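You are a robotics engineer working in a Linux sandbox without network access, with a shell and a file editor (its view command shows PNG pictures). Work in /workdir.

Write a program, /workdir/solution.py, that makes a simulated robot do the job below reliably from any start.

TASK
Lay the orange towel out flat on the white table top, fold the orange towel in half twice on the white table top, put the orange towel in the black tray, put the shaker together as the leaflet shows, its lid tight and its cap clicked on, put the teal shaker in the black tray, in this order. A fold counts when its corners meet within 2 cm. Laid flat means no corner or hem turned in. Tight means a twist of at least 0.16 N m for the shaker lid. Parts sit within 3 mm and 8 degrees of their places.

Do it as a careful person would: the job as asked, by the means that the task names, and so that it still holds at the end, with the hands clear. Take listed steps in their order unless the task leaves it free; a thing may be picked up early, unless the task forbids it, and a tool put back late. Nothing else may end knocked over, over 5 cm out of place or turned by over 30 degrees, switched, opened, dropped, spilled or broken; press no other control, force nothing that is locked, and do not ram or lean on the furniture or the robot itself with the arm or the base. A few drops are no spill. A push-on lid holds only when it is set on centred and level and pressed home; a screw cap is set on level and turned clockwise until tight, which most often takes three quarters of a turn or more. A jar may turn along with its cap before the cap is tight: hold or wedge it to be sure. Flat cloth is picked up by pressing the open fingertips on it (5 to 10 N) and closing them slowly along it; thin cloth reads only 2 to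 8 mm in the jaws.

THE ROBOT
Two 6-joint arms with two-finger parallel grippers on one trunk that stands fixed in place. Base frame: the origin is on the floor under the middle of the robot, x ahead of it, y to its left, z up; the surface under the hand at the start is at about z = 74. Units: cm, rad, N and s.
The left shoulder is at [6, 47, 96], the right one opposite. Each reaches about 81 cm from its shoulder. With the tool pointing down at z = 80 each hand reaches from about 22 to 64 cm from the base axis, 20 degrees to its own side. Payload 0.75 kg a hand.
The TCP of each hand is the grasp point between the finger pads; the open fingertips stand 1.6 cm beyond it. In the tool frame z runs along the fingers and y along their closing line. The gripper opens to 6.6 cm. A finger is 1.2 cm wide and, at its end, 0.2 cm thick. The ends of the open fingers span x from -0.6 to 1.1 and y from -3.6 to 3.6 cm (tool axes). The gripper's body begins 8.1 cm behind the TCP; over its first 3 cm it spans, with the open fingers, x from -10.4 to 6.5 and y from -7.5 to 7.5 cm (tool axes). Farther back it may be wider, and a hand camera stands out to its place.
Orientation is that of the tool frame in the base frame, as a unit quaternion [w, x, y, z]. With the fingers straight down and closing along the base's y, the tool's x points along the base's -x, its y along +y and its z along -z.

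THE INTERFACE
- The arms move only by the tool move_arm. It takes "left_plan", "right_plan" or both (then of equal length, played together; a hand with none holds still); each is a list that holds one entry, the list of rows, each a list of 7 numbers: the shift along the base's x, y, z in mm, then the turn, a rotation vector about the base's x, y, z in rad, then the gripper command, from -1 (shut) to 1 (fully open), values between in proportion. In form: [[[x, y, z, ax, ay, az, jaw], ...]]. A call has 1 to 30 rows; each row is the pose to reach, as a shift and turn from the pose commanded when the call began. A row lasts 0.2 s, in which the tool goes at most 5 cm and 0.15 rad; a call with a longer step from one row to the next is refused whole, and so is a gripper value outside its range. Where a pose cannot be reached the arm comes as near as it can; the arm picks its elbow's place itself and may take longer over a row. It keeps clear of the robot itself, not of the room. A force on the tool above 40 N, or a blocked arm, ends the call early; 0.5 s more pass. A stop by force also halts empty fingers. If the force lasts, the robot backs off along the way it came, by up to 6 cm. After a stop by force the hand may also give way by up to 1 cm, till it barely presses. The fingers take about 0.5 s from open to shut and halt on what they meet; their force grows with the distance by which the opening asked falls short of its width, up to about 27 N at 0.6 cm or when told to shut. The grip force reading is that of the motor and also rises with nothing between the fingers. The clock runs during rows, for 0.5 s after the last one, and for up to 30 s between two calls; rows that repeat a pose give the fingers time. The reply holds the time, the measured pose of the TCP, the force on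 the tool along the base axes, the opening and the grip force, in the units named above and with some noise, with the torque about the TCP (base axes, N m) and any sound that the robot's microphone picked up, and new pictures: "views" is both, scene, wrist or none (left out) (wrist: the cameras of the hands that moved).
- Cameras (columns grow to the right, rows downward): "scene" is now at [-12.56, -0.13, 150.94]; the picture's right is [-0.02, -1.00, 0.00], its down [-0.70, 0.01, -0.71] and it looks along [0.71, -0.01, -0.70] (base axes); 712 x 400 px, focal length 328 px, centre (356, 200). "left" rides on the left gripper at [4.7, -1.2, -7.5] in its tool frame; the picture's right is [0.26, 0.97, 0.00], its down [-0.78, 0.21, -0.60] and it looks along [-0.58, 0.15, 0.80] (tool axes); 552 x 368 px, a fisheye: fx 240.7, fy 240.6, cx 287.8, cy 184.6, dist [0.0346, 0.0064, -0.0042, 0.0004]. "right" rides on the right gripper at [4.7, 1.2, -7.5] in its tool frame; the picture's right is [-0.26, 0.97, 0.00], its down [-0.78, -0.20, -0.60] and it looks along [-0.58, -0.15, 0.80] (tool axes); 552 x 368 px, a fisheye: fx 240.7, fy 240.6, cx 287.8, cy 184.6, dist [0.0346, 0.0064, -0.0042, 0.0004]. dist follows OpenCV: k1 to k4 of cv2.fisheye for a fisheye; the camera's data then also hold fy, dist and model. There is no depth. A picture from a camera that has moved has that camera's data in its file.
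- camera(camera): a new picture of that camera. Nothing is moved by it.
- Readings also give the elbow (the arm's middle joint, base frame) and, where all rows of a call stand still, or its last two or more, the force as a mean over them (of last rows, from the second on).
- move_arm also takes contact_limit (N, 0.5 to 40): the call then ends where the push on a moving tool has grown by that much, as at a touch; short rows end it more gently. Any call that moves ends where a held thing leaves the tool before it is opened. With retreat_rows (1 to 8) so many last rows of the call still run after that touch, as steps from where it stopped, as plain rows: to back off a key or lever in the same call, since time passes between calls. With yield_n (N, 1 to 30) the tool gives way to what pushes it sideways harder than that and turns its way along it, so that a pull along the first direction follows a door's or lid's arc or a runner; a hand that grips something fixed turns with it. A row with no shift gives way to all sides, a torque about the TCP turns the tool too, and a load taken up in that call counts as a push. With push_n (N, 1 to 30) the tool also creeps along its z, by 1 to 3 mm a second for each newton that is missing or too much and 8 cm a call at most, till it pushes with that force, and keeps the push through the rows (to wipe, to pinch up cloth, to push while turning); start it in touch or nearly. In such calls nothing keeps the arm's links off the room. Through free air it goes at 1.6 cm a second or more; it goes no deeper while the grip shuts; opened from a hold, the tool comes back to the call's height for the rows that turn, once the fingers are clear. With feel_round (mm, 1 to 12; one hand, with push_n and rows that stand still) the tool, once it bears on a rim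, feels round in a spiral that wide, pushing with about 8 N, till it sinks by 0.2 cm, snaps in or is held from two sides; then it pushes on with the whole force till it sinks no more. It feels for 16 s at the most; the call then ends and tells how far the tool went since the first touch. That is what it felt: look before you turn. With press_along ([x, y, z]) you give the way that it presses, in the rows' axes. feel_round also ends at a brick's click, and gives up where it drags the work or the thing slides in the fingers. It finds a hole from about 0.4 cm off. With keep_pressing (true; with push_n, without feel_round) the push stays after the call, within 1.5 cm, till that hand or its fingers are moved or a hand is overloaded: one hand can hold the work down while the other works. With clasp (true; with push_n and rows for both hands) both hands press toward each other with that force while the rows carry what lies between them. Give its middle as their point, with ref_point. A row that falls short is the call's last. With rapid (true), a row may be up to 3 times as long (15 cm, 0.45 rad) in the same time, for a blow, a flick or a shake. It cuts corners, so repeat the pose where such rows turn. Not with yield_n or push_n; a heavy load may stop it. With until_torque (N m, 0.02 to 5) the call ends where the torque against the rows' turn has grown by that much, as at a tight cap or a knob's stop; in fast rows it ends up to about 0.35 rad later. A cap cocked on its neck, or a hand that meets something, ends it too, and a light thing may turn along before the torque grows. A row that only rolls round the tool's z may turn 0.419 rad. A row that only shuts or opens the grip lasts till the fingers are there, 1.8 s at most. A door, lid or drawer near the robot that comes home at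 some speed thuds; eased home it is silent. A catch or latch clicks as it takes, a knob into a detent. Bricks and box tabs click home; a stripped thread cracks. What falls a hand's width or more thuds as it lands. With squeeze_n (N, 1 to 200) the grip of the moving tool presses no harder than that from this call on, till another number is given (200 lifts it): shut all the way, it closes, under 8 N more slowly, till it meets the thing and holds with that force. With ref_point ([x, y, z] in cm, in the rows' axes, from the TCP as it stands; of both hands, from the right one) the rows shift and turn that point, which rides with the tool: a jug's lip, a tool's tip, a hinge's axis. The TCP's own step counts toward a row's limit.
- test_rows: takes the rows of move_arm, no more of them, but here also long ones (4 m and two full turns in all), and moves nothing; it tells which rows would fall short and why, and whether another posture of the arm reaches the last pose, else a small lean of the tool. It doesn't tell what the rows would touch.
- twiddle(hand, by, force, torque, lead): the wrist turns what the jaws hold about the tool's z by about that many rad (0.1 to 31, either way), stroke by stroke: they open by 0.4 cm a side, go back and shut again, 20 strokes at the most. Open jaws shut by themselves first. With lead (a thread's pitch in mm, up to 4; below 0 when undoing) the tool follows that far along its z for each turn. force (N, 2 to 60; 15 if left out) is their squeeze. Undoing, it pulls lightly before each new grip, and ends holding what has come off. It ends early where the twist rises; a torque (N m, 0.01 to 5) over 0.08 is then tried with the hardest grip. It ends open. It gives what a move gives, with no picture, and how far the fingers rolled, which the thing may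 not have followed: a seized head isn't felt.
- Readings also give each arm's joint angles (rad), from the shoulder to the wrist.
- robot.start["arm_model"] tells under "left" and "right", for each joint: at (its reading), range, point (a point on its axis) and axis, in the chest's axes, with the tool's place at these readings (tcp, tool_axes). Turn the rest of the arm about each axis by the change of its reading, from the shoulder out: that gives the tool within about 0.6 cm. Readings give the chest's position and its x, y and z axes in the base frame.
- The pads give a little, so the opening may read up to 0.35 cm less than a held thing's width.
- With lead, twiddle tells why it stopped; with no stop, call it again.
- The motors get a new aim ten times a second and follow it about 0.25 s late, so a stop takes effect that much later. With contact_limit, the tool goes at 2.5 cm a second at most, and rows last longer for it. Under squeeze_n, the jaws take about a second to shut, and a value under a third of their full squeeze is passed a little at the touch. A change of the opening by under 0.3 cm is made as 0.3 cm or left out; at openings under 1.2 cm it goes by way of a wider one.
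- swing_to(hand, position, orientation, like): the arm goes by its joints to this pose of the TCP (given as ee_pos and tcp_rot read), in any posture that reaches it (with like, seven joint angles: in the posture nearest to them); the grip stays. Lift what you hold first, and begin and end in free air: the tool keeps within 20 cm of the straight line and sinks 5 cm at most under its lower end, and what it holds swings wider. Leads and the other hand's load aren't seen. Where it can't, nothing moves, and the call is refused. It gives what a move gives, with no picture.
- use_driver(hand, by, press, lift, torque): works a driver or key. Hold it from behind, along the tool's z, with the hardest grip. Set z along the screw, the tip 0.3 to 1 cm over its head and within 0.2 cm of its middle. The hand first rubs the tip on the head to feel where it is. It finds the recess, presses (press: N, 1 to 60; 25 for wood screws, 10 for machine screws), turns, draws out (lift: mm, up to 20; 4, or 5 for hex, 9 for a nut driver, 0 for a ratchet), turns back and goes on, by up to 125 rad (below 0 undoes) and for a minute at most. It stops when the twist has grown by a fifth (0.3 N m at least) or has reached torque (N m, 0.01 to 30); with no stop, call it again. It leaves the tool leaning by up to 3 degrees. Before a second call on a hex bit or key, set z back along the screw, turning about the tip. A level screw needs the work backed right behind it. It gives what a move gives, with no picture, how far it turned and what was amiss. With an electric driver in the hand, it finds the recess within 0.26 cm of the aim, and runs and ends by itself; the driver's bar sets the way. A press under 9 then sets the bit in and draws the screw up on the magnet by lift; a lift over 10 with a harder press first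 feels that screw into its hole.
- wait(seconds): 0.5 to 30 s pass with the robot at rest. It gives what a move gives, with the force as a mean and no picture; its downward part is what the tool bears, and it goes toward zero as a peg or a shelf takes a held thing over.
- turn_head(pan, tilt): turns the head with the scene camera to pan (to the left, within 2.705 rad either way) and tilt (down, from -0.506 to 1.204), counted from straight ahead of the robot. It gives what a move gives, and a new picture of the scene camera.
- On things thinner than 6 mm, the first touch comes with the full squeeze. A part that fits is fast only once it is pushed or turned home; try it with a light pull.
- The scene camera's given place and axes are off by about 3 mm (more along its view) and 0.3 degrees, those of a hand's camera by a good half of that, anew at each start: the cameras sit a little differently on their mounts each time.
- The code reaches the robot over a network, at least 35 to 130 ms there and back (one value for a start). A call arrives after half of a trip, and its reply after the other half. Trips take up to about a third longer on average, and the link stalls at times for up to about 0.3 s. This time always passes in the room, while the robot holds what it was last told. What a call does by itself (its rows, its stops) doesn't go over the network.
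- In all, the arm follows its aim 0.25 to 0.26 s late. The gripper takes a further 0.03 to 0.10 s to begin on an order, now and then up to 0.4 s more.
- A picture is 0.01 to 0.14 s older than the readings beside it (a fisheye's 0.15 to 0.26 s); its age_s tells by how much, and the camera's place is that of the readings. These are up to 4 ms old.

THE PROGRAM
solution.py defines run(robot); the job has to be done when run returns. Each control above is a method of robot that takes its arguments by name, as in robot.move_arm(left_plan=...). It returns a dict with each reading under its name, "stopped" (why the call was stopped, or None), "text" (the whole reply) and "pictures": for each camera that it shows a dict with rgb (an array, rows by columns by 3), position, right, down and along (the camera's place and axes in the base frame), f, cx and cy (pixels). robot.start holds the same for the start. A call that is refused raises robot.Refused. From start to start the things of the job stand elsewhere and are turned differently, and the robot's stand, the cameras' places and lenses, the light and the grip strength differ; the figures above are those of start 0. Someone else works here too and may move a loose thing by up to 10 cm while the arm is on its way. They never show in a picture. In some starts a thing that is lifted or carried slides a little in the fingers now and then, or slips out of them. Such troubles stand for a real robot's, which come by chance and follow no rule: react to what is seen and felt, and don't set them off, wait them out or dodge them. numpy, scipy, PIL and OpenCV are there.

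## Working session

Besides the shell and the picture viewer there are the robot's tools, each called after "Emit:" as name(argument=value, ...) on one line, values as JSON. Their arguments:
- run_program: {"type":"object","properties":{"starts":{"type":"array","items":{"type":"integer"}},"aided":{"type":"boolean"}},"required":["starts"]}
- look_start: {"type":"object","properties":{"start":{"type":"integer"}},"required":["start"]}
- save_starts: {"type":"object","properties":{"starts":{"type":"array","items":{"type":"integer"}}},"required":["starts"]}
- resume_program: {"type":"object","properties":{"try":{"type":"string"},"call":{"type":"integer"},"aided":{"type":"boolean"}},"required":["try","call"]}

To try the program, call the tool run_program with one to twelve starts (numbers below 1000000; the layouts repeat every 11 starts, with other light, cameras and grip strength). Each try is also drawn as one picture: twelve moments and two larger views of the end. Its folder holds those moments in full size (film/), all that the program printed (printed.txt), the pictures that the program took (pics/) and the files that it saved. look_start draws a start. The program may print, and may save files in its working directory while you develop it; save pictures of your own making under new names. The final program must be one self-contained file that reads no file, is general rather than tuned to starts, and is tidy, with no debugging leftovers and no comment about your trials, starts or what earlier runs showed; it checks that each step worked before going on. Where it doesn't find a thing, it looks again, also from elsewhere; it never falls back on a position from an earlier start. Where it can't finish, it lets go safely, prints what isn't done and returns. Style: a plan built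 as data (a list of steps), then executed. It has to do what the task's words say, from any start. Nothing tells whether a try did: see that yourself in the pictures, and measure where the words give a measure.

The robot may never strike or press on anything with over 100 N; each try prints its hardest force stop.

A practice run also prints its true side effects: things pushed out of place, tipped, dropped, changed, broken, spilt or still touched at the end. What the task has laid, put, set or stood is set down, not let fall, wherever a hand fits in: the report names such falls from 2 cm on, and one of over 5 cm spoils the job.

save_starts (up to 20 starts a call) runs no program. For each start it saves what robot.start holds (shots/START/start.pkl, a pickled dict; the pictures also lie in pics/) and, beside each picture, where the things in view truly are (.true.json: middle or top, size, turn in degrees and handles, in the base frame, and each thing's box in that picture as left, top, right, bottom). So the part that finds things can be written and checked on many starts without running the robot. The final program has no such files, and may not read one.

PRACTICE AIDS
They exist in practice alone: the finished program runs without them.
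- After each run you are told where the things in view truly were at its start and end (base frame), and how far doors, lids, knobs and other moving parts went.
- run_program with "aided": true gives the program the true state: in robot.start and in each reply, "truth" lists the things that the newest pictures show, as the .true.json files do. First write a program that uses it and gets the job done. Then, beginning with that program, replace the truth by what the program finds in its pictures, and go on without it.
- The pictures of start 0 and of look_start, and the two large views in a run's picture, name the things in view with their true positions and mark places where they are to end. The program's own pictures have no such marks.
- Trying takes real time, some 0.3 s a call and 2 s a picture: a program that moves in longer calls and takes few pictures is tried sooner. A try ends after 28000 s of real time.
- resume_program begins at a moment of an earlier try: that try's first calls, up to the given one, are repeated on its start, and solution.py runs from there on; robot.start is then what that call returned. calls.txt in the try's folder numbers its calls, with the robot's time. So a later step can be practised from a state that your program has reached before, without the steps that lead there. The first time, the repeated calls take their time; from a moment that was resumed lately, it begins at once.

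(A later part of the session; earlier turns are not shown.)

```bash
cd /workdir && cat src/g_cloth.py
```

```text
# ---------------------------------------------------------------- handling the towel

# So many layers are pinched at an edge: from this opening, so far in, with this pin, and these rolls at first and last.
EDGE_PINCHES = {1: (3.6, 2.0, 1.1, 8.0, 8.0), 2: (4.8, 3.0, 1.5, 10.0, 18.0), 3: (5.0, 2.5, 1.5, 15.0, 20.0),
                4: (6.5, 4.8, 2.3, 15.0, 30.0)}


class Pinch:
    """How a hand takes hold of cloth: where its fingertips meet, and from which opening.

    At an edge one finger rests on the cloth. The hand shifts by `pin` as it closes, so that this
    finger stays put, and it rolls, so that the other one sweeps along the table and under all layers.
    """

    def __init__(self, spot, R, opening, pin, rolls=(0.0, 0.0), layers=1):
        self.spot, self.R, self.opening, self.pin, self.rolls, self.layers = spot, R, opening, pin, rolls, layers

    def pose(self, up=0.0, share=0.0):
        """The hand with its fingertips so far above what they touch, and closed by this share."""
        opening = (1 - share) * self.opening
        R = turn(np.cross(self.pin, UP), np.interp(share, (0, 0.6), self.rolls)) @ self.R
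        p = self.spot - (1 - share) * self.pin - R @ TIPS
        stack = max(0.8 * CLOTH * (self.layers - 1 + (self.layers == 3)) - opening * abs(R[2, 1]), 0.0)
        return p + (TABLE + stack + up - lowest_tip(p, R, opening)) * UP, R

    def fits(self, bench, arm):
        points = hand_points(*self.pose(), self.opening)
        off_tray = bench.off_tray(points[points[:, 2] < TABLE + 3])
        return (bench.room(points).min() > 0.5 and (off_tray.min() > 0.6 or off_tray.max() < -1.8)
                and all(arm.reaches(*self.pose(*stage), 0.6) for stage in ((-0.6, 0.6), (-0.6, 0), (7, 0), (2.5, 1))))


def corner_pinches(bench, arm, corner):
    """The ways for this hand to take the corner, each with its cost; the hand keeps off the leaflet at the back."""
    outward, zone = arm.outward(corner.point), bench.zone()
    for off in range(-180, 180, 15) if norm((corner.point - arm.kin.shoulder)[:2]) < 72 else ():
        yaw = bearing(corner.inward) + off
        swing = abs(wrap(yaw - outward))
        closing = heading(yaw + 90) * np.sign(heading(yaw + 90) @ corner.inward)
        edgewise = min(1.0, 1.42 * closing @ corner.inward)
        for lean in range(0, 37 if swing < 40 else 13, 4) if swing < 150 else ():
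            pinch = Pinch(corner.point + (1.8 + 0.7 * edgewise) * corner.inward,
                          tool(yaw, lean, yaw + 180 * (swing > 90)), 5.5 - 1.9 * edgewise, 1.2 * edgewise * closing)
            points = hand_points(*pinch.pose(), pinch.opening) - zone
            overhang = max((points[:, 0] - 0.3 * points[:, 2]).max() - TOWEL[1] - 2.5, 0)
            yield (0.01 * lean + 0.001 * (swing + abs(off)) + 0.3 * (off % 45 > 0) + 0.3 * edgewise + 0.1 * overhang,
                   pinch)


def corner_pinch(bench, arm, corner):
    """The best way for this hand to take the corner; None if there is none."""
    options = sorted(corner_pinches(bench, arm, corner), key=lambda option: option[0])
    return next((pinch for _, pinch in options if pinch.fits(bench, arm)), None)


def edge_pinch(bench, arm, edge, inward, along, layers=1, rolling=(1.0, 0.5, 0.0)):
    """A pinch across the edge at this spot, the hand leant `along` it as the reach asks; None if there is none."""
    opening, inset, pin, *rolls = EDGE_PINCHES[layers]
    pinches = (Pinch(edge + inset * inward, tool(bearing(along), lean), opening, pin * inward, share * np.array(rolls), layers)
               for share in rolling for lean in range(0, 31, 3))
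    return next((pinch for pinch in pinches if pinch.fits(bench, arm)), None)


def hem_pinch(bench, arm, corner, inward, **options):
    """A pinch across the long hem, just beside this hand's corner of it; None if there is none."""
    along = np.cross(UP, inward) * -arm.sign * np.sign(inward[0])
    return edge_pinch(bench, arm, corner.point + ASIDE * along, inward, along, **options)


def has_cloth(arm):
    return 0.1 < arm.opening < 3.0


def pinch_up(job, pinches):
    """Press the open fingertips on the cloth, close them slowly and lift."""
    rig = job.rig
    for arm, pinch in pinches.items():
        rig.move(arm, *pinch.pose(1.5), opening=pinch.opening)
    rig.follow({arm: [pinch.pose(1.5)] for arm, pinch in pinches.items()})
    rig.follow({arm: [pinch.pose(-0.6)] for arm, pinch in pinches.items()}, speed=2, free=False)
    for _ in range(3):
        shut = min(1 - arm.opening / pinch.opening for arm, pinch in pinches.items())
        shares = np.minimum(1, np.arange(max(shut, 0) + 0.1, 1.25, 0.1))
        if rig.send({arm: (arm.aims([(*pinch.pose(-0.6, share), None) for share in shares]),
                           [jaw_for(pinch.opening * (1 - share)) for share in shares])
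                     for arm, pinch in pinches.items()}, free=False, squeeze_n=200):
            break
    rig.follow({arm: [(arm.p + 2.5 * UP, arm.R)] for arm in pinches}, speed=5)


def take(job, corners, pinch_at, layers=1):
    """Pinch the towel at these corners, {arm: corner}, aiming anew from close by; give the corners as seen there.

    A hand that misses tries again.
    """
    def pinches(outlines):
        options = {arm: corners[arm] and pinch_at(arm, corners[arm], outline) for arm, outline in outlines.items()}
        if not all(options.values()):
            raise Trouble("a corner of the towel cannot be got at")
        return options

    corners, empty = dict(corners), list(corners)
    for _ in range(3):
        for arm, pinch in pinches(dict.fromkeys(empty)).items():
            job.bench.go(arm, *pinch.pose(6.0), opening=FULL_OPENING)
        outlines = {arm: Outline(job.bench, job.rig.look(arm), Grid.around(corners[arm].point, 12), layers * CLOTH)
                    for arm in empty}
        corners.update({arm: outline.tip(-corners[arm].inward, corners[arm].point) for arm, outline in outlines.items()})
        pinch_up(job, pinches(outlines))
        for arm in empty:
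            job.twists[arm] = wrap(bearing(-arm.R[:, 0]) - bearing(corners[arm].inward))
        empty = [arm for arm in empty if not has_cloth(arm)]
        if not empty:
            return corners
    raise Trouble("a corner of the towel was missed")


def take_corners(job, corners):
    take(job, corners, lambda arm, corner, _: corner_pinch(job.bench, arm, corner))


def take_hem(job, corners, inward, **options):
    corners = take(job, corners, lambda arm, corner, _: hem_pinch(job.bench, arm, corner, inward, **options))
    job.twists = {arm: -45 * arm.sign for arm in corners}
    return corners


def open_on_cloth(job, arms, opening, onward):
    """Open slowly, the lower finger keeping its height."""
    shares = np.arange(1, 7) / 6
    job.rig.send({arm: (arm.aims([(arm.p + share * (opening / 2 * abs(arm.R[2, 1]) * UP + 0.5 * onward), arm.R, None)
                                  for share in shares]), [jaw_for(share * opening) for share in shares])
                  for arm in arms})


def let_go(job, arms, onward=np.zeros(3)):
    """Open, slip out from under the hem and rise."""
    open_on_cloth(job, arms, 4.5, onward)
    job.rig.follow({arm: [arm.reaching(arm.tips + out * onward + up * UP, arm.R) for out, up in ((2.0, 1), (2.5, 6))]
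                    for arm in arms}, speed=4)


def tow(job, routes, speed=8.0):
    """Move hands that hold cloth."""
    if not job.rig.follow(routes, speed=speed) or not all(has_cloth(arm) for arm in routes):
        raise Trouble("the towel slipped from the fingers")


def survey(job, height=CLOTH):
    """The towel's outline with the free hands out of the picture."""
    job.bench.park()
    return Outline(job.bench, job.rig.scene(), WORK, height)


# ---------------------------------------------------------------- spreading the towel

def zone_point(bench, x, y, z):
    """A point counted from the middle of the near edge of the towel's stretch."""
    return bench.zone() + [x, TOWEL[0] / 2 + y, z]


def true_corners(outline, flaw=1.2):
    return sorted((corner for corner in outline.corners() if corner.flaw < flaw), key=lambda corner: corner.flaw)


def trail(job, arm):
    """Hang the towel from one hand and trail its lowest point, always a corner, onto the table; give that."""
    side = arm.sign
    hang, way = at((job.bench.zone()[0] + 7, -13 * side), TABLE), heading(70 * side)

    def over(along, up):
        return arm.touching(hang + along * way + up * UP)

    first = at(arm.tips + 4 * side * heading(90), max(arm.tips[2] + 12, TABLE + 14))
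    tow(job, {arm: [arm.touching(first), over(22, 46), over(12, 57), over(0, 57)]}, speed=11)
    job.rig.call("wait", seconds=1.5)
    spots, cloth, _ = hanging(job.rig.scene(), arm.tips, heading(bearing(hang)))
    length = np.clip(arm.tips[2] - spots[cloth][:, 2].min(initial=arm.tips[2]), 30, 52)
    tow(job, {arm: [over(0, length + 1), over(12, length - 4), over(32, length - 19)]})
    return Outline(job.bench, job.rig.scene()).tip(-way)


def tow_abreast(job, places, span, way, speed=8.0):
    """Move both hands through (x, z, lean), each turned as its corner will lie: the cloth between (0) or beyond (1)."""
    routes = {arm: [] for arm in job.rig.arms}
    for arm, (x, z, *lean) in itertools.product(routes, places):
        point = zone_point(job.bench, x, arm.sign * span / 2, z)
        swing = wrap(job.twists[arm] - arm.sign * (90 - 45 * way) - arm.outward(point))
        routes[arm].append(arm.touching(point, arm.outward(point) + np.clip(swing, -150, 150), *lean))
    tow(job, routes, speed)


def stretch(job, way):
    """Lift the towel with both hands and part them until it is taut; give how far apart they then are."""
    left, right = job.rig.arms
    tow(job, {arm: [(arm.p + max(TABLE + 9 - arm.tips[2], 0) * UP, arm.R)] for arm in job.rig.arms})
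    apart = norm((left.tips - right.tips)[:2])
    for span in (26.0, 29.0, 32.0, 35.0, 37.5, 39.5, 41.0, 42.5, 44.0, 46.5, 49.0, 51.0, 52.5):
        if span > min(apart - 3, 37):
            tow_abreast(job, [(18, 31.5)], span, way)
            apart = norm(left.tips - right.tips)
            if apart < span - 0.9:
                break
    return apart


def lay_tips(job):
    """Trail the two corners that hang from the taut diagonal onto the table, the nearer one on top.

    That corner ends a long hem from the farther hand, so the other hand lets go to take it.
    """
    left, right = job.rig.arms
    middle, span = (left.tips + right.tips) / 2, norm(left.tips - right.tips) - 0.5
    job.rig.call("wait", seconds=1.5)
    arm = left if front_flap(job.rig.scene(), middle) > 0 else right
    tow_abreast(job, [(-3.0, 30.0)], span, 0)
    job.rig.call("wait", seconds=1.0)
    tow_abreast(job, [(-2.5, 25.0), (7.0, 20.5), (20.0, 13.5)], span, 0)
    tow(job, {arm: [arm.touching(zone_point(job.bench, 27.0, 18.0 * arm.sign, 2.5), -90 * arm.sign)]}, speed=6)
    let_go(job, [arm])
    return {arm: survey(job).tip(heading(180 - 25 * arm.sign))}


def lay(job, lean):
    """Draw the held hem taut, touch the lower one down and draw the held one on over it, toward the robot."""
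    span = stretch(job, 1) - 0.3
    if not TOWEL[0] - 9 < span < TOWEL[0] + 1:
        raise Trouble("the hands do not hold a long hem")
    inside = max((TOWEL[0] - span) / 2, 1.0)
    length, end = TOWEL[1] - inside, inside - 0.8 + 0.04 * lean
    touch = end + length + 3.0
    tow_abreast(job, [(touch + 4, length + 4)], span, 1, speed=7)
    job.rig.call("wait", seconds=1.5)
    tow_abreast(job, [(touch + 4, length + 2), (touch - 9, length - 4), (end + 4, 2.8, lean), (end, 1.0, lean)], span, 1)
    let_go(job, job.rig.arms, heading(180) * (lean > 0))


def hold_diagonal(job, outline):
    """Get two opposite corners into the hands and draw the towel taut between them."""
    rig, bench = job.rig, job.bench
    corners = true_corners(outline, 2.0) + [outline.tip(heading(way)) for way in range(0, 360, 30)]
    options = sorted(((corner.flaw + cost + 0.3 * (arm is rig.left), arm, corner, pinch) for arm in rig.arms
                      for corner in corners if corner for cost, pinch in corner_pinches(bench, arm, corner)),
                     key=lambda option: option[0])
    arm, corner = next(((arm, corner) for _, arm, corner, pinch in options if pinch.fits(bench, arm)), (None, None))
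    if arm is None:
        raise Trouble("no edge of the towel can be got at")
    take_corners(job, {arm: corner})
    for _ in range(3):
        other = rig.other(arm)
        take_corners(job, {other: trail(job, arm)})
        if stretch(job, 0) > np.hypot(*TOWEL) - 4.5:
            return
        tow_abreast(job, [(14, 31.5)], 24, 0)
        rig.grip([arm], 4.5, rows=6)
        bench.park(arm)
        arm = other
    raise Trouble("no opposite corners of the towel came to hand")


def clean_hems(job, outline):
    """The long hems that can be taken as the towel lies, the near one first: (corners, the way inward)."""
    corners = outline.four_corners()
    for a, b, way in ((corners[0], corners[3], 1), (corners[1], corners[2], -1)):
        if a and b and TOWEL[0] - 2.1 < norm(a.point - b.point) < TOWEL[0] + 1.2 and a.point[1] > b.point[1] + 35:
            ends, inward = dict(zip(job.rig.arms, (a, b))), way * np.cross(unit(a.point - b.point), UP)
            if all(hem_pinch(job.bench, arm, corner, inward) for arm, corner in ends.items()):
                yield ends, inward


def spread(job):
    """Get the ends of a long hem into the hands and lay the towel down from them."""
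    outline, relaid = survey(job), job.relaid
    box, hem = outline.rectangle(), next(clean_hems(job, outline), None)
    job.relaid += 1
    if relaid < 3 and hem and outline.area > 900:
        take_hem(job, *hem)
    elif relaid < 1 and measures(box, (13.0, 19.0), (41.0, 48.0)):       # folded once: upright hands take the upper layer
        take_hem(job, dict(zip(job.rig.arms, corners_of(box)[::3])), axes_of(box)[0], rolling=[0.0])
    else:
        job.relaid = 0
        hold_diagonal(job, outline)
        take_corners(job, lay_tips(job))
    lay(job, 25 if job.relaid else 0)


def corners_of(box):
    return [Corner(point, unit([box[k - 1] - point, box[k - 3] - point]), 0.0) for k, point in enumerate(box)]


def sides(box):
    return np.linalg.norm(box - np.roll(box, -1, 0), axis=1)


def axes_of(box):
    """The ways ahead and to the left along the towel."""
    across = unit(box[0] + box[1] - box[2] - box[3])
    return np.cross(across, UP), across


def measures(box, depth, length):
    """Whether there is an oblong, and its sides lie within these limits."""
    return box is not None and all(low < side < high for side, (low, high) in zip(sides(box), [depth, length] * 2))


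def is_flat(job):
    outline = survey(job)
    box = outline.box()
    return (measures(box, (28.0, 30.5), (42.9, 45.8)) and outline.area > 1250
            and job.bench.off_zone(box).max() < 3.5 and job.bench.inset_at(box).min() > 0.5)


def drop_cloth(job):
    """Lower whatever cloth the hands hold onto the table and let it go."""
    arms = [arm for arm in job.rig.arms if has_cloth(arm)]
    high = [arm for arm in arms if arm.tips[2] > TABLE + 6]
    if high:
        job.rig.follow({arm: [arm.touching(zone_point(job.bench, x, 12 * arm.sign * (len(arms) - 1), z))
                              for x, z in ((22, min(arm.tips[2] - TABLE, 25)), (6, 3))] for arm in high}, speed=8)
    if arms:
        let_go(job, arms)


# ---------------------------------------------------------------- folding the towel

SKEW = 1.0                # the first fold's upper layer lies this far left, as the second fold takes up less of it
ASIDE = 1.5
SIDE = 6.6
SPREAD1, PULL2, DRIFT2, GOAL2 = 0.4, 12.15, -0.7, 26.5
SLACK = {1: 0.3, 2: 1.7}
MODE3='across'


class Flap:
    """The part of the towel that a hand turns over onto a corner."""

    def __init__(self, arm, corner, onward, inward, aside, half, layers, leans):
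        self.arm, self.corner, self.layers = arm, corner, layers
        self.onward, self.inward = onward, inward       # the way the flap goes, and along its hem from the corner
        self.aside, self.half = aside, half             # from the corner to the fingers, and to the fold
        self.leans = leans                              # of the hand: over the fold, halfway down, at the end
        self.radius = half - 5.4 + 0.4 * layers         # from the fold to the fingertips, too short at first

    def pose(self, along, up, lean):
        point = self.corner + self.aside * self.inward + (along - self.half) * self.onward + up * UP
        return self.arm.touching(point, bearing(self.inward), lean, bearing(-self.onward))

    def swung(self, angle, lean):
        return self.pose(*self.radius * heading(angle)[:2], lean)

    def rising(self):
        arc = ((155, 0.0), (130, 0.0), (110, 0.5), (90, 1.0))[self.layers - 1:]
        return [self.swung(angle, share * self.leans[0]) for angle, share in arc]

    def halfway(self):
        return [self.swung(48, self.leans[1])]

    def falling(self):
        slack = SLACK[self.layers]
        return [self.swung(24, (self.leans[1] + self.leans[2]) / 2 if self.layers == 1 else 0.8 * self.leans[2]),
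                self.pose(self.radius + min(slack, 1.4 * self.layers - 1.3), 0.6 + 0.8 * self.layers, self.leans[2]),
                self.pose(self.radius + slack, 0.6 + 0.8 * self.layers, self.leans[2])]

    def smoothing(self):
        """The open hand goes on, and its rear finger strokes the curled end down."""
        up = 0.1 + 1.3 * self.layers
        return [self.pose(max(self.half - 1.0, self.radius + SLACK[self.layers] + 0.7), up + 0.7, 0.5 * self.leans[2]),
                self.pose(self.half + 1.0, up, 0), self.pose(self.half + 2.4, up, 0), self.pose(self.half + 2.6, 7.0, 0)]

    def excess(self, bench, view):
        """Find the corner anew, and tell by how much the part that lies still exceeds a half; None if that is not seen."""
        grid = Grid.around(self.corner - 0.5 * self.half * self.onward, 0.5 * self.half + 9)
        corner = Outline(bench, view, grid, self.layers * CLOTH).tip(unit(self.onward - self.inward), self.corner)
        fold = Outline(bench, view, grid, 2 * self.layers * CLOTH).tip(unit(-self.onward - 0.5 * self.inward),
                                                                       self.corner - self.half * self.onward)
        if corner is None or fold is None:
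            return None
        self.corner = corner.point
        return (corner.point - fold.point) @ self.onward - self.half


def lay_flaps(job, flaps):
    tow(job, {flap.arm: flap.falling() for flap in flaps}, speed=5)
    open_on_cloth(job, [flap.arm for flap in flaps], 3.0 + 0.5 * flaps[0].layers, flaps[0].onward)
    job.rig.follow({flap.arm: flap.smoothing() for flap in flaps}, speed=4)


def seen_box(job, layers):
    outline = survey(job, layers * CLOTH)
    box = outline.box() if layers == 1 else outline.rectangle()
    if box is None:
        raise Trouble("the towel's corners are not to be made out")
    return box


def fold_lengthwise(job):
    """Both hands take the far corners and lay them on the near ones."""
    rig, box = job.rig, seen_box(job, 1)
    ahead, across = axes_of(box)
    job.relaid = 0
    taken = take_hem(job, dict(zip(rig.arms, corners_of(box)[1:3])), -ahead)
    outline, flaps = Outline(job.bench, rig.scene()), []
    for arm, point in zip(rig.arms, box[::3]):
        corner, inward = outline.tip(unit(arm.sign * across - ahead), point), -arm.sign * across
        aside = (arm.tips - taken[arm].point) @ inward - arm.sign * SKEW - SPREAD1
        flaps.append(Flap(arm, corner.point if corner else point, -ahead, inward, aside, 14.5, 1, (0, 14, 28)))
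    tow(job, {flap.arm: flap.rising() for flap in flaps}, speed=6)
    for flap in flaps:
        flap.radius = 8.7 + np.clip(flap.excess(job.bench, rig.look(flap.arm)) or 2.5, 1.3, 4.2)
    for _ in range(4):
        tow(job, {flap.arm: flap.halfway() for flap in flaps}, speed=5)
        excesses = [flap.excess(job.bench, rig.look(flap.arm)) or 0.0 for flap in flaps]
        if max(excesses) < 0.45:
            break
        for flap, excess in zip(flaps, excesses):
            flap.radius = min(flap.radius + np.clip(1.2 * excess, 0.5, 1.5) * (excess > 0.45), 13.4)
    lay_flaps(job, flaps)


def is_strip(job):
    return measures(survey(job, 2 * CLOTH).rectangle(), (13.4, 15.3), (42.5, 46.3))


def take_end(job, corner, ahead, inward, side, layers):
    """Pinch all layers of an end of the folded towel, so far from its near corner; give that corner as seen there."""
    def pinch_at(arm, corner, outline):
        middle = corner.point + side * ahead
        edge = outline and outline.edge(middle, -inward)
        return edge_pinch(job.bench, arm, middle if edge is None else edge, inward, ahead, layers)

    arm = job.rig.right
    corner = take(job, {arm: corner}, pinch_at, layers)[arm]
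    if layers != 3 and arm.opening < (0.38 if layers == 2 else 1.0):
        raise Trouble("not all layers of the towel came to hand")
    return corner


def fold_crosswise(job):
    """The right hand takes the strip's end, draws the other end well within its reach, and lays the one on the other."""
    rig, arm, box = job.rig, job.rig.right, seen_box(job, 2)
    ahead, across = axes_of(box)
    taken = take_end(job, corners_of(box)[3], ahead, across, SIDE, 2)
    start, aside = at(arm.tips, TABLE), (arm.tips - taken.point) @ ahead + DRIFT2
    goal = max(job.bench.tray_edge(TOWEL[1] / 2) + GOAL2, -7.0)
    tow(job, {arm: [arm.touching(start - back * across + up * UP, bearing(ahead))
                    for back, up in ((1, 6), (7, 10), (start[1] - goal + 35.3, 12))]}, speed=6)
    corner = Outline(job.bench, rig.scene(), WORK, 2 * CLOTH).tip(
        unit(across - ahead), box[0] + (goal - box[0][1]) * across)
    if corner is None:
        raise Trouble("the left end of the towel is not to be seen")
    flap = Flap(arm, corner.point, across, ahead, aside, 22.0, 2, (55, 55, 18))
    tow(job, {arm: flap.rising()}, speed=6)
    flap.radius = PULL2 + np.clip(flap.excess(job.bench, rig.scene()) or 5.3, 3.8, 6.8)
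    tow(job, {arm: flap.halfway()}, speed=5)
    flap.excess(job.bench, rig.scene())
    lay_flaps(job, [flap])


def is_folded(job):
    return measures(survey(job, 3 * CLOTH).rectangle(), (13.4, 16.3), (20.5, 23.5))


def trailing(start, way, goal, goal_way, lead=12.0):
    """Places and headings for a hand that trails the folded towel round a bend."""
    first, last = start - lead * way, goal - lead * goal_way
    knots = np.array([first, first + 13 * way, last - 7 * goal_way, last])
    t = np.linspace(0, 1, 11)[:, None]
    ways = unit(np.hstack([(1 - t) ** 2, 2 * t * (1 - t), t ** 2]) @ np.diff(knots, axis=0))
    return np.hstack([(1 - t) ** 3, 3 * t * (1 - t) ** 2, 3 * t ** 2 * (1 - t), t ** 3]) @ knots + lead * ways, ways


def stow_towel(job):
    """Trail the folded towel by its last fold over the tray's rim, so that its layers stay as they lie."""
    rig, bench, arm, box = job.rig, job.bench, job.rig.right, seen_box(job, 3)
    bench.follow_tray(rig.scene())
    ahead, across = axes_of(box)
    take_end(job, corners_of(box)[3], ahead, across, 7.3, 3)
    bench.follow_tray(rig.scene())
    (middle, along), start = bench.tray, at(arm.tips, TABLE)
    if MODE3 == 'turn':
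        goal, way, last = middle + 10.5 * heading(along), heading(along), 2.8
    else:
        now = (start - middle) @ heading(along)
        goal, way, last = middle + (-5.5 + 0.2 * max(-5.5 - now, 0)) * heading(along) + 9.0 * heading(along - 90), heading(along - 90), 4.2
    points, ways = trailing(start + 1.5 * across, -across, goal, way)
    heights = np.minimum(7.5, last + 2.2 * np.arange(len(points))[::-1])
    poses = [arm.touching(point + up * UP, bearing(way) + 90, 20, bearing(-way)) for point, way, up in zip(points, ways, heights)]
    for part in (poses[:4], poses[4:8], poses[8:]):
        tow(job, {arm: part}, speed=5)
    let_go(job, [arm], 0.7 * way)


def hang_towel(job):
    rig, bench, arm, box = job.rig, job.bench, job.rig.right, seen_box(job, 3)
    bench.follow_tray(rig.scene())
    ahead, across = axes_of(box)
    take_end(job, corners_of(box)[0], ahead, -across, 3.8, 4)
    start = at(arm.tips, TABLE)
    tow(job, {arm: [arm.touching(start - over * across + up * UP, bearing(ahead))
                    for over, up in ((1.5, 8), (7, 17), (14, 27))]}, speed=6)

    def over_tray(places, speed):
        middle, along = bench.tray
        end = middle - (TRAY[0] / 2 - 7.5) * heading(along) + 1.5 * heading(along - 90)
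        tow(job, {arm: [arm.touching(end + out * heading(along) + up * UP, along + 90, lean, arm.outward(end))
                        for out, up, lean in places]}, speed)

    bench.follow_tray(rig.scene())
    over_tray([(22, 27, 0)], 8)
    rig.call("wait", seconds=1.5)
    over_tray([(22, 23, 0), (15, 18, 10), (5, 9.5, 25), (0, 5.0, 25), (0, 2.6, 25)], 6)
    let_go(job, [arm], -0.7 * heading(bench.tray[1]))


def towel_in_tray(job):
    job.bench.park()
    scene = job.rig.scene()
    job.bench.follow_tray(scene)
    outline = Outline(job.bench, scene, WORK, TRAY_FLOOR + 3 * CLOTH)
    return 270 < outline.area < 420 and job.bench.off_tray(outline.points).max() < 0
```

```bash
cd /workdir && cat src/c_see.py src/d_bench.py
```

```text
# ---------------------------------------------------------------- seeing

WHITE, GREY, WIRE, BLACK, YELLOW, ORANGE, TEAL, HIDDEN = range(8)


def disc(radius):
    return cv2.getStructuringElement(cv2.MORPH_ELLIPSE, (2 * int(round(radius)) + 1,) * 2)


def colours(view):
    """A label for each pixel, judged against the white of the table."""
    rgb = cv2.GaussianBlur(view.rgb.astype(np.float32), (0, 0), 0.6)
    light = rgb.mean(2)
    plain = np.ptp(rgb, axis=2) <= 0.3 * rgb.max(2)
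    bright = plain & (light >= 0.75 * np.percentile(light[plain], 98))
    r, g, b = np.moveaxis(rgb / np.median(rgb[bright], axis=0), 2, 0)
    top, low = np.maximum(np.maximum(r, g), b), np.minimum(np.minimum(r, g), b)
    labels = np.where((low > 0.62) & (top - low < 0.2 * top), WHITE, GREY).astype(np.uint8)
    thin = cv2.morphologyEx(low, cv2.MORPH_BLACKHAT, disc(7)) > 0.09
    wire = cv2.morphologyEx((thin & (top - low < 0.12)).astype(np.uint8), cv2.MORPH_CLOSE, disc(3))
    labels[wire > 0] = WIRE
    dark = (top < 0.5) & (top - low < 0.11)
    labels[cv2.morphologyEx(dark.astype(np.uint8), cv2.MORPH_OPEN, disc(3)) > 0] = BLACK
    warm = (r - b > 0.33 * r) & (r - b > 0.1) & (r > 0.9 * g)
    labels[warm] = np.where(g - b > 0.64 * (r - b), YELLOW, ORANGE)[warm]
    labels[(g - r > 0.32 * g) & (g - r > 0.045) & (abs(b - g) < 0.2 * g)] = TEAL
    if view.fisheye:
        rows, columns = np.indices(labels.shape)
        labels[np.hypot(columns - view.centre[0], rows - view.centre[1]) > 1.08 * view.focal[0]] = HIDDEN
    return labels


def paint(image, outlines, value=1):
    """Fill the solid that runs through these projected cross-sections."""
    fixed = np.round(np.clip(outlines, -3000, 3000) * 16).astype(np.int32)
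    for a, b in zip(fixed, fixed[1:]):
        cv2.fillConvexPoly(image, cv2.convexHull(np.vstack([a, b])), value, cv2.LINE_8, 4)
    return image


def finger_sections(opening):
    """Cross-sections that enclose each finger, in the tool frame."""
    shape = ((1.75, 0.7, 0.5), (0.0, 1.1, 1.3), (-2.0, 1.6, 2.6), (-4.0, 2.2, 5.0), (-6.0, 2.6, 6.0))
    return [np.array([[(PAD + x, side * (opening / 2 + y), z) for x in (-half, 0, half) for y in (-0.2, depth)]
                      for z, half, depth in shape]) for side in (-1, 1)]


def labelled(view):
    """The colour labels of a view, with the hand's own fingers marked as hiding things."""
    if view.labels is None:
        view.labels = colours(view)
        if view.hand is not None:
            p, R, opening = view.hand
            for sections in finger_sections(opening):
                paint(view.labels, view.project(p + sections @ R.T), HIDDEN)
    return view.labels


class Part:
    """A part of the shaker: a solid of revolution, given by (radius, height) from its foot."""

    CIRCLE = np.array([heading(a) for a in range(0, 360, 9)])

    def __init__(self, name, colour, profile, width, tips, hole=0.0):
        self.name, self.colour, self.hole = name, colour, hole
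        self.width, self.tips = width, tips       # where it is gripped: how wide, and how far up
        self.profile = np.array(profile, float)
        self.radius, self.height = self.profile.max(0)
        self.extent = self.radius + (2.4 if hole else 0.0)      # the ring has an eye on its side

    def outlines(self, view, foot, axes, profile):
        circles = profile[:, :1, None] * self.CIRCLE + profile[:, 1:, None] * UP
        return view.project(foot + circles @ axes.T)

    def mask(self, view, foot, axes, corner, size, zoom, grow=0.0):
        def in_crop(profile):
            return (self.outlines(view, foot, axes, profile) - corner + 0.5) * zoom - 0.5

        middle = np.array([0.0, self.height / 2])
        profile = self.profile + grow * np.sign(self.profile - middle) * [1, 0.7]
        image = paint(np.zeros((size[1] * zoom, size[0] * zoom), np.uint8), in_crop(profile))
        if self.hole and not grow:
            ends = in_crop(np.array([(self.hole, 0.0), (self.hole, self.height)]))
            image[paint(0 * image, ends[[0, 0]]) & paint(0 * image, ends[[1, 1]]) > 0] = 0
        return image

    def evidence(self, view):
        """+1 where the part's colour is seen, -1 where it surely is not, 0 where it may be hidden."""
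        vote = np.zeros(8, np.float32)
        vote[[WHITE, ORANGE] if self.colour == TEAL else [WHITE, GREY, WIRE, ORANGE]] = -1
        vote[self.colour] = 1
        return vote[labelled(view)]

    def crop(self, view, foot, axes, margin):
        outline = self.outlines(view, foot, axes, self.profile).reshape(-1, 2)
        pad = 2 + margin * view.focal[0] / norm(foot + self.height * axes[:, 2] - view.p)
        corner = np.clip(outline.min(0) - pad, 0, view.rgb.shape[1::-1]).astype(int)
        size = np.clip(outline.max(0) + pad, 0, view.rgb.shape[1::-1]).astype(int) - corner
        if size.min() < 3:
            return None
        return corner, size, self.evidence(view)[corner[1]:corner[1] + size[1], corner[0]:corner[0] + size[0]]

    def fit(self, view, foot, axes=np.eye(3), free=np.eye(6)[:2], reach=1.0, fine=0.02):
        """Shift and tilt the part along the `free` twists until its outline covers its colour."""
        crop = self.crop(view, foot, axes, reach + 0.3)
        if crop is None:
            return foot, axes
        corner, size, evidence = crop
        zoom = int(np.clip(260 // size.max(), 2, 6))
        evidence = cv2.resize(evidence, None, fx=zoom, fy=zoom)

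        def pose(x):
            twist = x @ free
            return foot + twist[:3], expm(twist[3:]) @ axes

        def cover(x):
            return cv2.sumElems(evidence * self.mask(view, *pose(x), corner, size, zoom))[0]

        x, step = np.zeros(len(free)), reach / 2
        best = cover(x)
        ways = [s * w for w in np.eye(len(free)) for s in (1, -1)]
        while step > fine:
            trials = [x + step * way for way in ways if abs(x + step * way).max() <= reach]
            covers = [cover(trial) for trial in trials]
            if max(covers) > best:
                x, best = trials[int(np.argmax(covers))], max(covers)
            else:
                step /= 2
        return pose(x)

    def match(self, view, foot, axes=np.eye(3)):
        """How well the part explains the picture there (1 at best), and how much of it is in sight."""
        crop = self.crop(view, foot, axes, 1.2)
        if crop is None:
            return 0.0, 0.0
        corner, size, evidence = crop
        evidence = cv2.resize(evidence, None, fx=2, fy=2, interpolation=cv2.INTER_NEAREST)
        inside = self.mask(view, foot, axes, corner, size, 2) > 0
        around = (self.mask(view, foot, axes, corner, size, 2, grow=0.9) > 0) & ~inside
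        hits, misses = (evidence[inside] > 0).sum(), (evidence[inside] < 0).sum()
        whole = cv2.contourArea(cv2.convexHull(
            self.outlines(view, foot, axes, self.profile).reshape(-1, 2).astype(np.float32)))
        shown = cv2.contourArea(cv2.convexHull(np.argwhere(inside))) / 4 / whole if inside.any() else 0.0
        return (hits / max(hits + misses + (evidence[around] > 0).sum(), 1),
                min(shown, 1.0) * (hits + misses) / max(inside.sum(), 1))

    def likely(self, views, grid, allowed):
        """A few places on the table where the views show a patch of the part's colour and size."""
        radius, level = self.profile[np.argmax(self.profile[:, 0] + 0.1 * self.profile[:, 1])]
        level = min(level, self.height - 0.4)
        span = np.arange(-int((radius + 2) / grid.step), int((radius + 2) / grid.step) + 1) * grid.step
        r = np.hypot(span[:, None], span)
        inside = (r < radius + 0.05) & (r > self.hole - 0.15)
        around = (r < self.hole - 0.9) | (r > radius + 0.9) & (r < radius + 2)
        kernel = inside / inside.sum() - 0.8 * around / around.sum()
        score = sum(cv2.filter2D(grid.seen(view, np.maximum(self.evidence(view), 0), TABLE + level), -1, kernel)
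                    for view in views) * allowed
        peaks = np.argwhere((score == ndimage.maximum_filter(score, int(3 / grid.step))) & (score > 0.12))
        return [grid.points[i, j] for i, j in sorted(peaks, key=lambda k: -score[tuple(k)])[:4]]

    def clearness(self, view, foot):
        match, sight = self.match(view, foot)
        return match * sight ** 2 / norm(view.p - foot)

    def find(self, views, grid, allowed):
        """Where the part stands on the table, or None."""
        found = []
        for foot in self.likely(views, grid, allowed):
            best = max(views, key=lambda view: self.clearness(view, foot))
            foot = self.fit(best, foot, reach=2.0 if self.height > 5 else 1.0)[0]
            matches, sights = np.array([self.match(view, foot) for view in views]).T
            weights = sights ** 2 / np.array([norm(view.p - foot) for view in views])
            if sights.max() > 0.55:
                found.append((matches @ weights / weights.sum(), foot))
        score, foot = max(found, key=lambda f: f[0], default=(0.0, None))
        self.score = score
        return foot if score > 0.44 else None


class Grid:
    """Cells on the table top, rows along x and columns along y."""

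    def __init__(self, xs, ys, step):
        self.step = step
        self.points = np.stack(np.meshgrid(np.arange(*xs, step), np.arange(*ys, step), TABLE, indexing="ij"),
                               -1)[:, :, 0]

    @classmethod
    def around(cls, point, reach, step=0.2):
        return cls((point[0] - reach, point[0] + reach), (point[1] - reach, point[1] + reach), step)

    def seen(self, view, image, z=TABLE):
        return view.sample(image.astype(np.float32), view.project(self.points + (z - TABLE) * UP))

    def place(self, cells):
        """The table points of (column, row) pairs, as OpenCV lists them."""
        cells = np.asarray(cells, float)
        return self.points[0, 0] + self.step * np.stack([cells[..., 1], cells[..., 0], 0 * cells[..., 0]], -1)

    def value(self, image, points):
        cells = np.round((np.asarray(points)[..., :2] - self.points[0, 0, :2]) / self.step).astype(int)
        cells = np.clip(cells, 0, np.array(image.shape) - 1)
        return image[cells[..., 0], cells[..., 1]]


def ring_eye(view, foot):
    """The bearing of the ring's eye from its middle."""
    yellow = (labelled(view) == YELLOW).astype(np.float32)
    bearings = np.arange(-180, 180, 1.5)
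    eyes = foot + 0.4 * UP + np.array([4.1 * heading(b) + 1.05 * Part.CIRCLE for b in bearings])
    cover = view.sample(yellow, view.project(eyes)).mean(1)
    return float(bearings[np.argmax(ndimage.gaussian_filter1d(cover, 2.0, mode="wrap"))])


def largest(mask):
    count, parts, stats, _ = cv2.connectedComponentsWithStats(mask.astype(np.uint8), connectivity=4)
    return parts == 1 + np.argmax(stats[1:, cv2.CC_STAT_AREA]) if count > 1 else mask > 1


BOTTLE = Part("bottle", TEAL, [(2.6, 0), (2.85, 0.4), (2.85, 6), (2.85, 12.6), (2.56, 12.7), (2.56, 15)],
              width=5.04, tips=13.1)
BALL = Part("ball", WIRE, [(0.8, 0), (1.6, 0.8), (1.9, 1.8), (1.6, 2.8), (0.8, 3.6)], width=3.7, tips=1.1)
RING = Part("ring", YELLOW, [(2.95, 0), (2.95, 0.8)], width=5.9, tips=0.12, hole=2.68)
STRAINER = Part("strainer", YELLOW, [(2.1, 0), (2.1, 0.8), (2.55, 0.8), (2.55, 1.0), (0.55, 1.0), (0.55, 2.2)],
                width=1.1, tips=1.1)
LID = Part("lid", BLACK, [(2.96, 0), (2.92, 2.0), (2.5, 2.8), (1.8, 3.35), (1.05, 3.65), (1.05, 4.7)],
           width=2.1, tips=3.75)
CAP = Part("cap", YELLOW, [(1.42, 0), (1.42, 1.6)], width=2.85, tips=0.45)
PARTS = (BOTTLE, BALL, RING, STRAINER, LID, CAP)


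# ---------------------------------------------------------------- the bench

# (position, camera bearing, lean, bearing of the lean) from which the hands look the table over
OUTLOOKS = {
    "left": [((33, 30, 102), 0, 0, 0), ((42, 45, 98), -60, 10, -60), ((30, 38, 104), -20, 22, 0),
             ((50, 45, 100), -85, 12, -130), ((48, 24, 99), 20, 18, -40), ((30, 20, 98), 15, 15, 100),
             ((38, 14, 99), 55, 12, -45), ((42, 12, 100), -20, 30, -45)],
    "right": [((33, -28, 102), 20, 8, 20), ((45, -35, 98), 60, 20, 80), ((30, -35, 100), -40, 10, -10),
              ((48, -22, 97), 30, 20, 30), ((52, -15, 98), 85, 20, 40), ((40, -5, 98), 45, 30, 55),
              ((30, -8, 96), 20, 15, 100), ((38, -10, 95), 70, 10, 20)]}
TOWEL = (44.6, 29.4)
TRAY = (36.5, 24.0)       # its length and width, as the rim shows from the head
TRAY_FLOOR = 0.4
HIGH = 97.0               # at this height a hand passes over everything on the table
BODY = np.array([(x, y, z) for x in (-10.4, -6, -2, 2, 6.5) for y in (-7.5, -3.7, 0, 3.7, 7.5)
                 for z in (-8.1, -12.0, -17.0)])


def hand_points(p, R, opening):
    fingers = [(PAD + x * half, side * (opening / 2 + y * depth), z)
               for z, half, depth in ((TIP, 0.6, 0.3), (0.0, 0.8, 0.9), (-2.0, 1.2, 1.9), (-5.0, 2.0, 3.6))
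               for side in (-1, 1) for x in (-1, 1) for y in (0, 1)]
    return p + np.vstack([fingers, BODY]) @ R.T


class Bench:
    """What is known about the things on the table, and moves that keep clear of them."""

    def __init__(self, rig):
        self.rig = rig
        self.grid = Grid((15, 70), (-70, 50), 0.25)
        self.places = {}          # part: its foot, while it stands free on the table
        self.eye = None           # the bearing of the ring's eye there
        self.inset = None         # for each cell, how far it lies inside the white top
        self.near = None          # the x from which the towel is laid out
        self.tray = None          # its middle, and the bearing of its long axis

    # -- looking

    def park(self, *arms):
        routes = {}
        for arm in arms or [arm for arm in self.rig.arms if not arm.holding]:
            home = np.array([25.0, 55.0 * arm.sign, 104.0])
            if norm(arm.p - home) > 2:
                self.rise(arm)
                if arm.q[4] < 0:
                    self.rig.swing(arm, arm.p, tool(arm.outward(arm.p), 35))
                routes[arm] = [(home, tool())]
        if routes and not self.rig.follow(routes, speed=20):
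            self.rig.follow(routes, speed=10)

    def tour(self, arm, outlooks):
        shots = []
        for p, *orientation in outlooks:
            self.rig.move(arm, p, tool(*orientation), speed=18, hold=2)
            shots.append((arm, arm.q, self.rig.picture(arm.side)))
        self.park(arm)
        return shots

    def look_around(self):
        self.park()
        shots = self.tour(self.rig.left, [OUTLOOKS["left"][k] for k in (0, 4, 7, 5)])
        return [arm.view(picture, q) for arm, q, picture in shots] + [self.rig.scene()]

    def map_table(self, scene):
        labels = labelled(scene)
        white = largest(cv2.morphologyEx((self.grid.seen(scene, labels == WHITE) > 0.5).astype(np.uint8),
                                         cv2.MORPH_OPEN, disc(6)))
        top = cv2.fillConvexPoly(np.zeros(white.shape, np.uint8), cv2.convexHull(cv2.findNonZero(
            white.astype(np.uint8))), 1)
        top = cv2.erode(top, disc(3))         # the camera also sees the top's edges
        self.inset = ndimage.distance_transform_edt(top) * self.grid.step
        self.near = self.grid.points[..., 0][self.inset > 0].min() + 4.0
        self.find_tray(scene)

    def find_tray(self, scene):
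        grid = Grid((self.near - 3, 90), (-75, 50), 0.25)
        light = scene.rgb.max(2)
        white = np.percentile(self.grid.seen(scene, light)[self.inset > 0], 70)
        dark = (light < 0.5 * white) & (np.ptp(scene.rgb, axis=2) < 0.2 * white)
        dark = ndimage.binary_fill_holes(grid.seen(scene, dark, TABLE + 2.0) > 0.5)
        cells = largest(cv2.morphologyEx(dark.astype(np.uint8), cv2.MORPH_OPEN, disc(12)))
        if cells.sum() * grid.step ** 2 < 400:
            raise Trouble("the tray is not to be seen")
        a, b, c, _ = grid.place(cv2.boxPoints(cv2.minAreaRect(cv2.findNonZero(cells.astype(np.uint8)))))
        self.tray = ((a + c) / 2, wrap(bearing(max(b - a, c - b, key=norm)), 180))
        self.follow_tray(scene)

    def follow_tray(self, scene):
        """Fit the tray to the white round it, of which the arm may hide a part."""
        (middle, along), (length, width) = self.tray, TRAY
        grid = Grid.around(middle, 34, 0.5)
        white = grid.seen(scene, labelled(scene) == WHITE, TABLE + 2.0)
        near = np.linalg.norm(grid.points - middle, axis=-1) < 12
        cells = Grid.around(np.zeros(2), 23, 0.5).points[1:, 1:]
        fits = []
        for angle in along + np.arange(-30, 31, 2):
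            own = abs(cells @ turn(UP, angle))
            off = np.maximum(own[..., 0] - length / 2, own[..., 1] - width / 2)
            score = cv2.filter2D(white, -1, (abs(off - 1) < 1) - 2.0 * (off < -0.3))
            score = np.where(near, score - 2 * np.linalg.norm(grid.points - middle, axis=-1), -np.inf)
            best = np.unravel_index(np.argmax(score), score.shape)
            fits.append((score[best] - 0.5 * abs(angle - along), grid.points[best], angle))
        self.tray = max(fits, key=lambda f: f[0])[1:]

    def find_parts(self, views, parts):
        """Note where these parts stand; tell whether all were found."""
        for part in parts:
            self.places.pop(part, None)
            self.note(part, views, self.grid)
        return all(part in self.places for part in parts)

    def spot_again(self, part, view):
        """Where a view shows the part now, near where it was; None if it does not show it."""
        return self.note(part, [view], Grid.around(self.places[part], 13, 0.25))

    def note(self, part, views, grid):
        foot = part.find(views, grid, self.at_hand(grid.points))
        if foot is not None:
            self.places[part] = foot
            if part is RING:
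                self.eye = ring_eye(max(views, key=lambda view: part.clearness(view, foot)), foot)
        return foot

    # -- free room

    def inset_at(self, points):
        return self.grid.value(self.inset, points)

    def at_hand(self, points):
        """Whether these points lie on the bare table, within the left hand's reach."""
        reach = np.linalg.norm((points - self.rig.left.kin.shoulder)[..., :2], axis=-1)
        return (self.inset_at(points) > 0) & (self.off_tray(points) > -1) & (reach < 68)

    def off_tray(self, points):
        middle, along = self.tray
        return (abs((points - middle) @ turn(UP, along))[..., :2] - np.array(TRAY) / 2).max(-1)

    def tray_edge(self, depth):
        """How far left the tray reaches beside the near stretch of the table, so deep."""
        middle, along = self.tray
        shares = np.linspace(-0.5, 0.5, 70)
        points = (middle + shares[:, None, None] * TRAY[0] * heading(along)
                  + shares[:, None] * TRAY[1] * heading(along + 90))
        return points[points[..., 0] < self.near + depth + 2][:, 1].max(initial=-99.0)

    def zone(self):
        """The near right corner of the stretch on which the towel is laid out."""
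        return np.array([self.near, max(self.tray_edge(TOWEL[1]) + 3.0, -0.5 * TOWEL[0] - 3), TABLE])

    def off_zone(self, points):
        low = self.zone()
        return np.maximum(low - points, points - low - [TOWEL[1], TOWEL[0], 0.0])[..., :2].max(-1)

    def room(self, points, but=()):
        """How far each point is from the nearest part."""
        room = np.full(points.shape[:-1], 99.0)
        for part, foot in self.places.items():
            if part not in but:
                beside = np.linalg.norm((points - foot)[..., :2], axis=-1) - part.extent
                room = np.minimum(room, np.maximum(beside, points[..., 2] - foot[2] - part.height))
        return room

    def hand_room(self, p, R, opening, but=()):
        return self.room(hand_points(p, R, opening), but).min()

    # -- moving

    def rise(self, arm, height=HIGH, **options):
        """Straight up, leaning or drawing in as far as the arm's reach asks."""
        if arm.p[2] > height - 1:
            return True
        inward = -heading(arm.outward(arm.p))
        for back in range(0, 30, 2):
            p = at(arm.p, height) + back * inward
            if arm.solve(p, arm.R, arm.q) is not None:
                break
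        first = at(arm.p, min(arm.p[2] + 4, height))
        route = [(first, arm.R)] if arm.solve(first, arm.R, arm.q) is not None else []
        return (self.rig.follow({arm: route + [(p, arm.R)]}, **options)
                or self.rig.follow({arm: [(arm.p + [2.0, 0.0, 3.0], arm.R), (p, arm.R)]}, speed=8))

    def go(self, arm, p, R, opening=None):
        """Take the empty hand to a pose, over the top if the direct way is not clear."""
        poses = glide([arm.pose(), (p, R)], 20)
        if (min(self.hand_room(*pose, FULL_OPENING) for pose in poses) > 1.5
                and min(arm.p[2], p[2]) > TABLE + 7):
            return self.rig.move(arm, p, R, speed=16, opening=opening)
        self.rise(arm, speed=16)
        inward = -heading(arm.outward(p))
        above = next((q for q in (at(p, max(p[2], HIGH)) + back * inward for back in range(0, 30, 2))
                      if arm.reaches(q, R, 0.3)), p)
        return self.rig.follow({arm: [(above, R), (p, R)]}, speed=16, opening=opening)


def calibrate(job):
    rig, bench = job.rig, job.bench
    rig.follow({arm: [((25, 55 * arm.sign, 104), tool())] for arm in rig.arms}, speed=18, opening=FULL_OPENING)
    scene = rig.call("turn_head", pan=0.0, tilt=0.8)["pictures"]["scene"]
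    shots = [shot for arm in rig.arms for shot in bench.tour(arm, OUTLOOKS[arm.side])]
    calibration = Calibration(rig, shots, scene)
    calibration.fit((12, 6, 3, 1.5, 0.8, 0.8))
    views = calibration.views()
    bench.map_table(views[-1])
    bench.find_parts(views, PARTS)
    bare = bench.grid.seen(views[-1], labelled(views[-1]) == WHITE) > 0.5
    spots = bench.grid.points[ndimage.distance_transform_edt(bare & (bench.inset > 0)) * bench.grid.step > 4.5]
    for arm, wanted in ((rig.left, (33, 2)), (rig.right, (45, -18)), (rig.right, (32, -8))):
        for spot in sorted(spots[::7], key=lambda s: norm(s[:2] - wanted)):
            R = tool(arm.outward(spot))
            if bench.hand_room(at(spot, TABLE + 2), R, FULL_OPENING) > 2.5 and arm.reaches(spot, R):
                bench.go(arm, at(spot, TABLE + 5), R, opening=0)
                for z in TABLE + np.arange(2.8, -0.5, -0.7):
                    rig.move(arm, at(spot, z), R, speed=3, free=False)
                    if arm.p[2] > z + 0.45:
                        calibration.touches.append((arm, arm.q))
                        break
                rig.move(arm, at(spot, TABLE + 8), R, opening=FULL_OPENING)
                break
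        if arm is rig.left:
            bench.park(arm)
    bench.park()
    agreeing = calibration.fit((0.8, 0.8))
    if min(agreeing.values()) < 20:
        raise Trouble("the cameras do not agree")
    views = calibration.views()
    bench.map_table(views[-1])
    bench.find_parts(views, PARTS)
```

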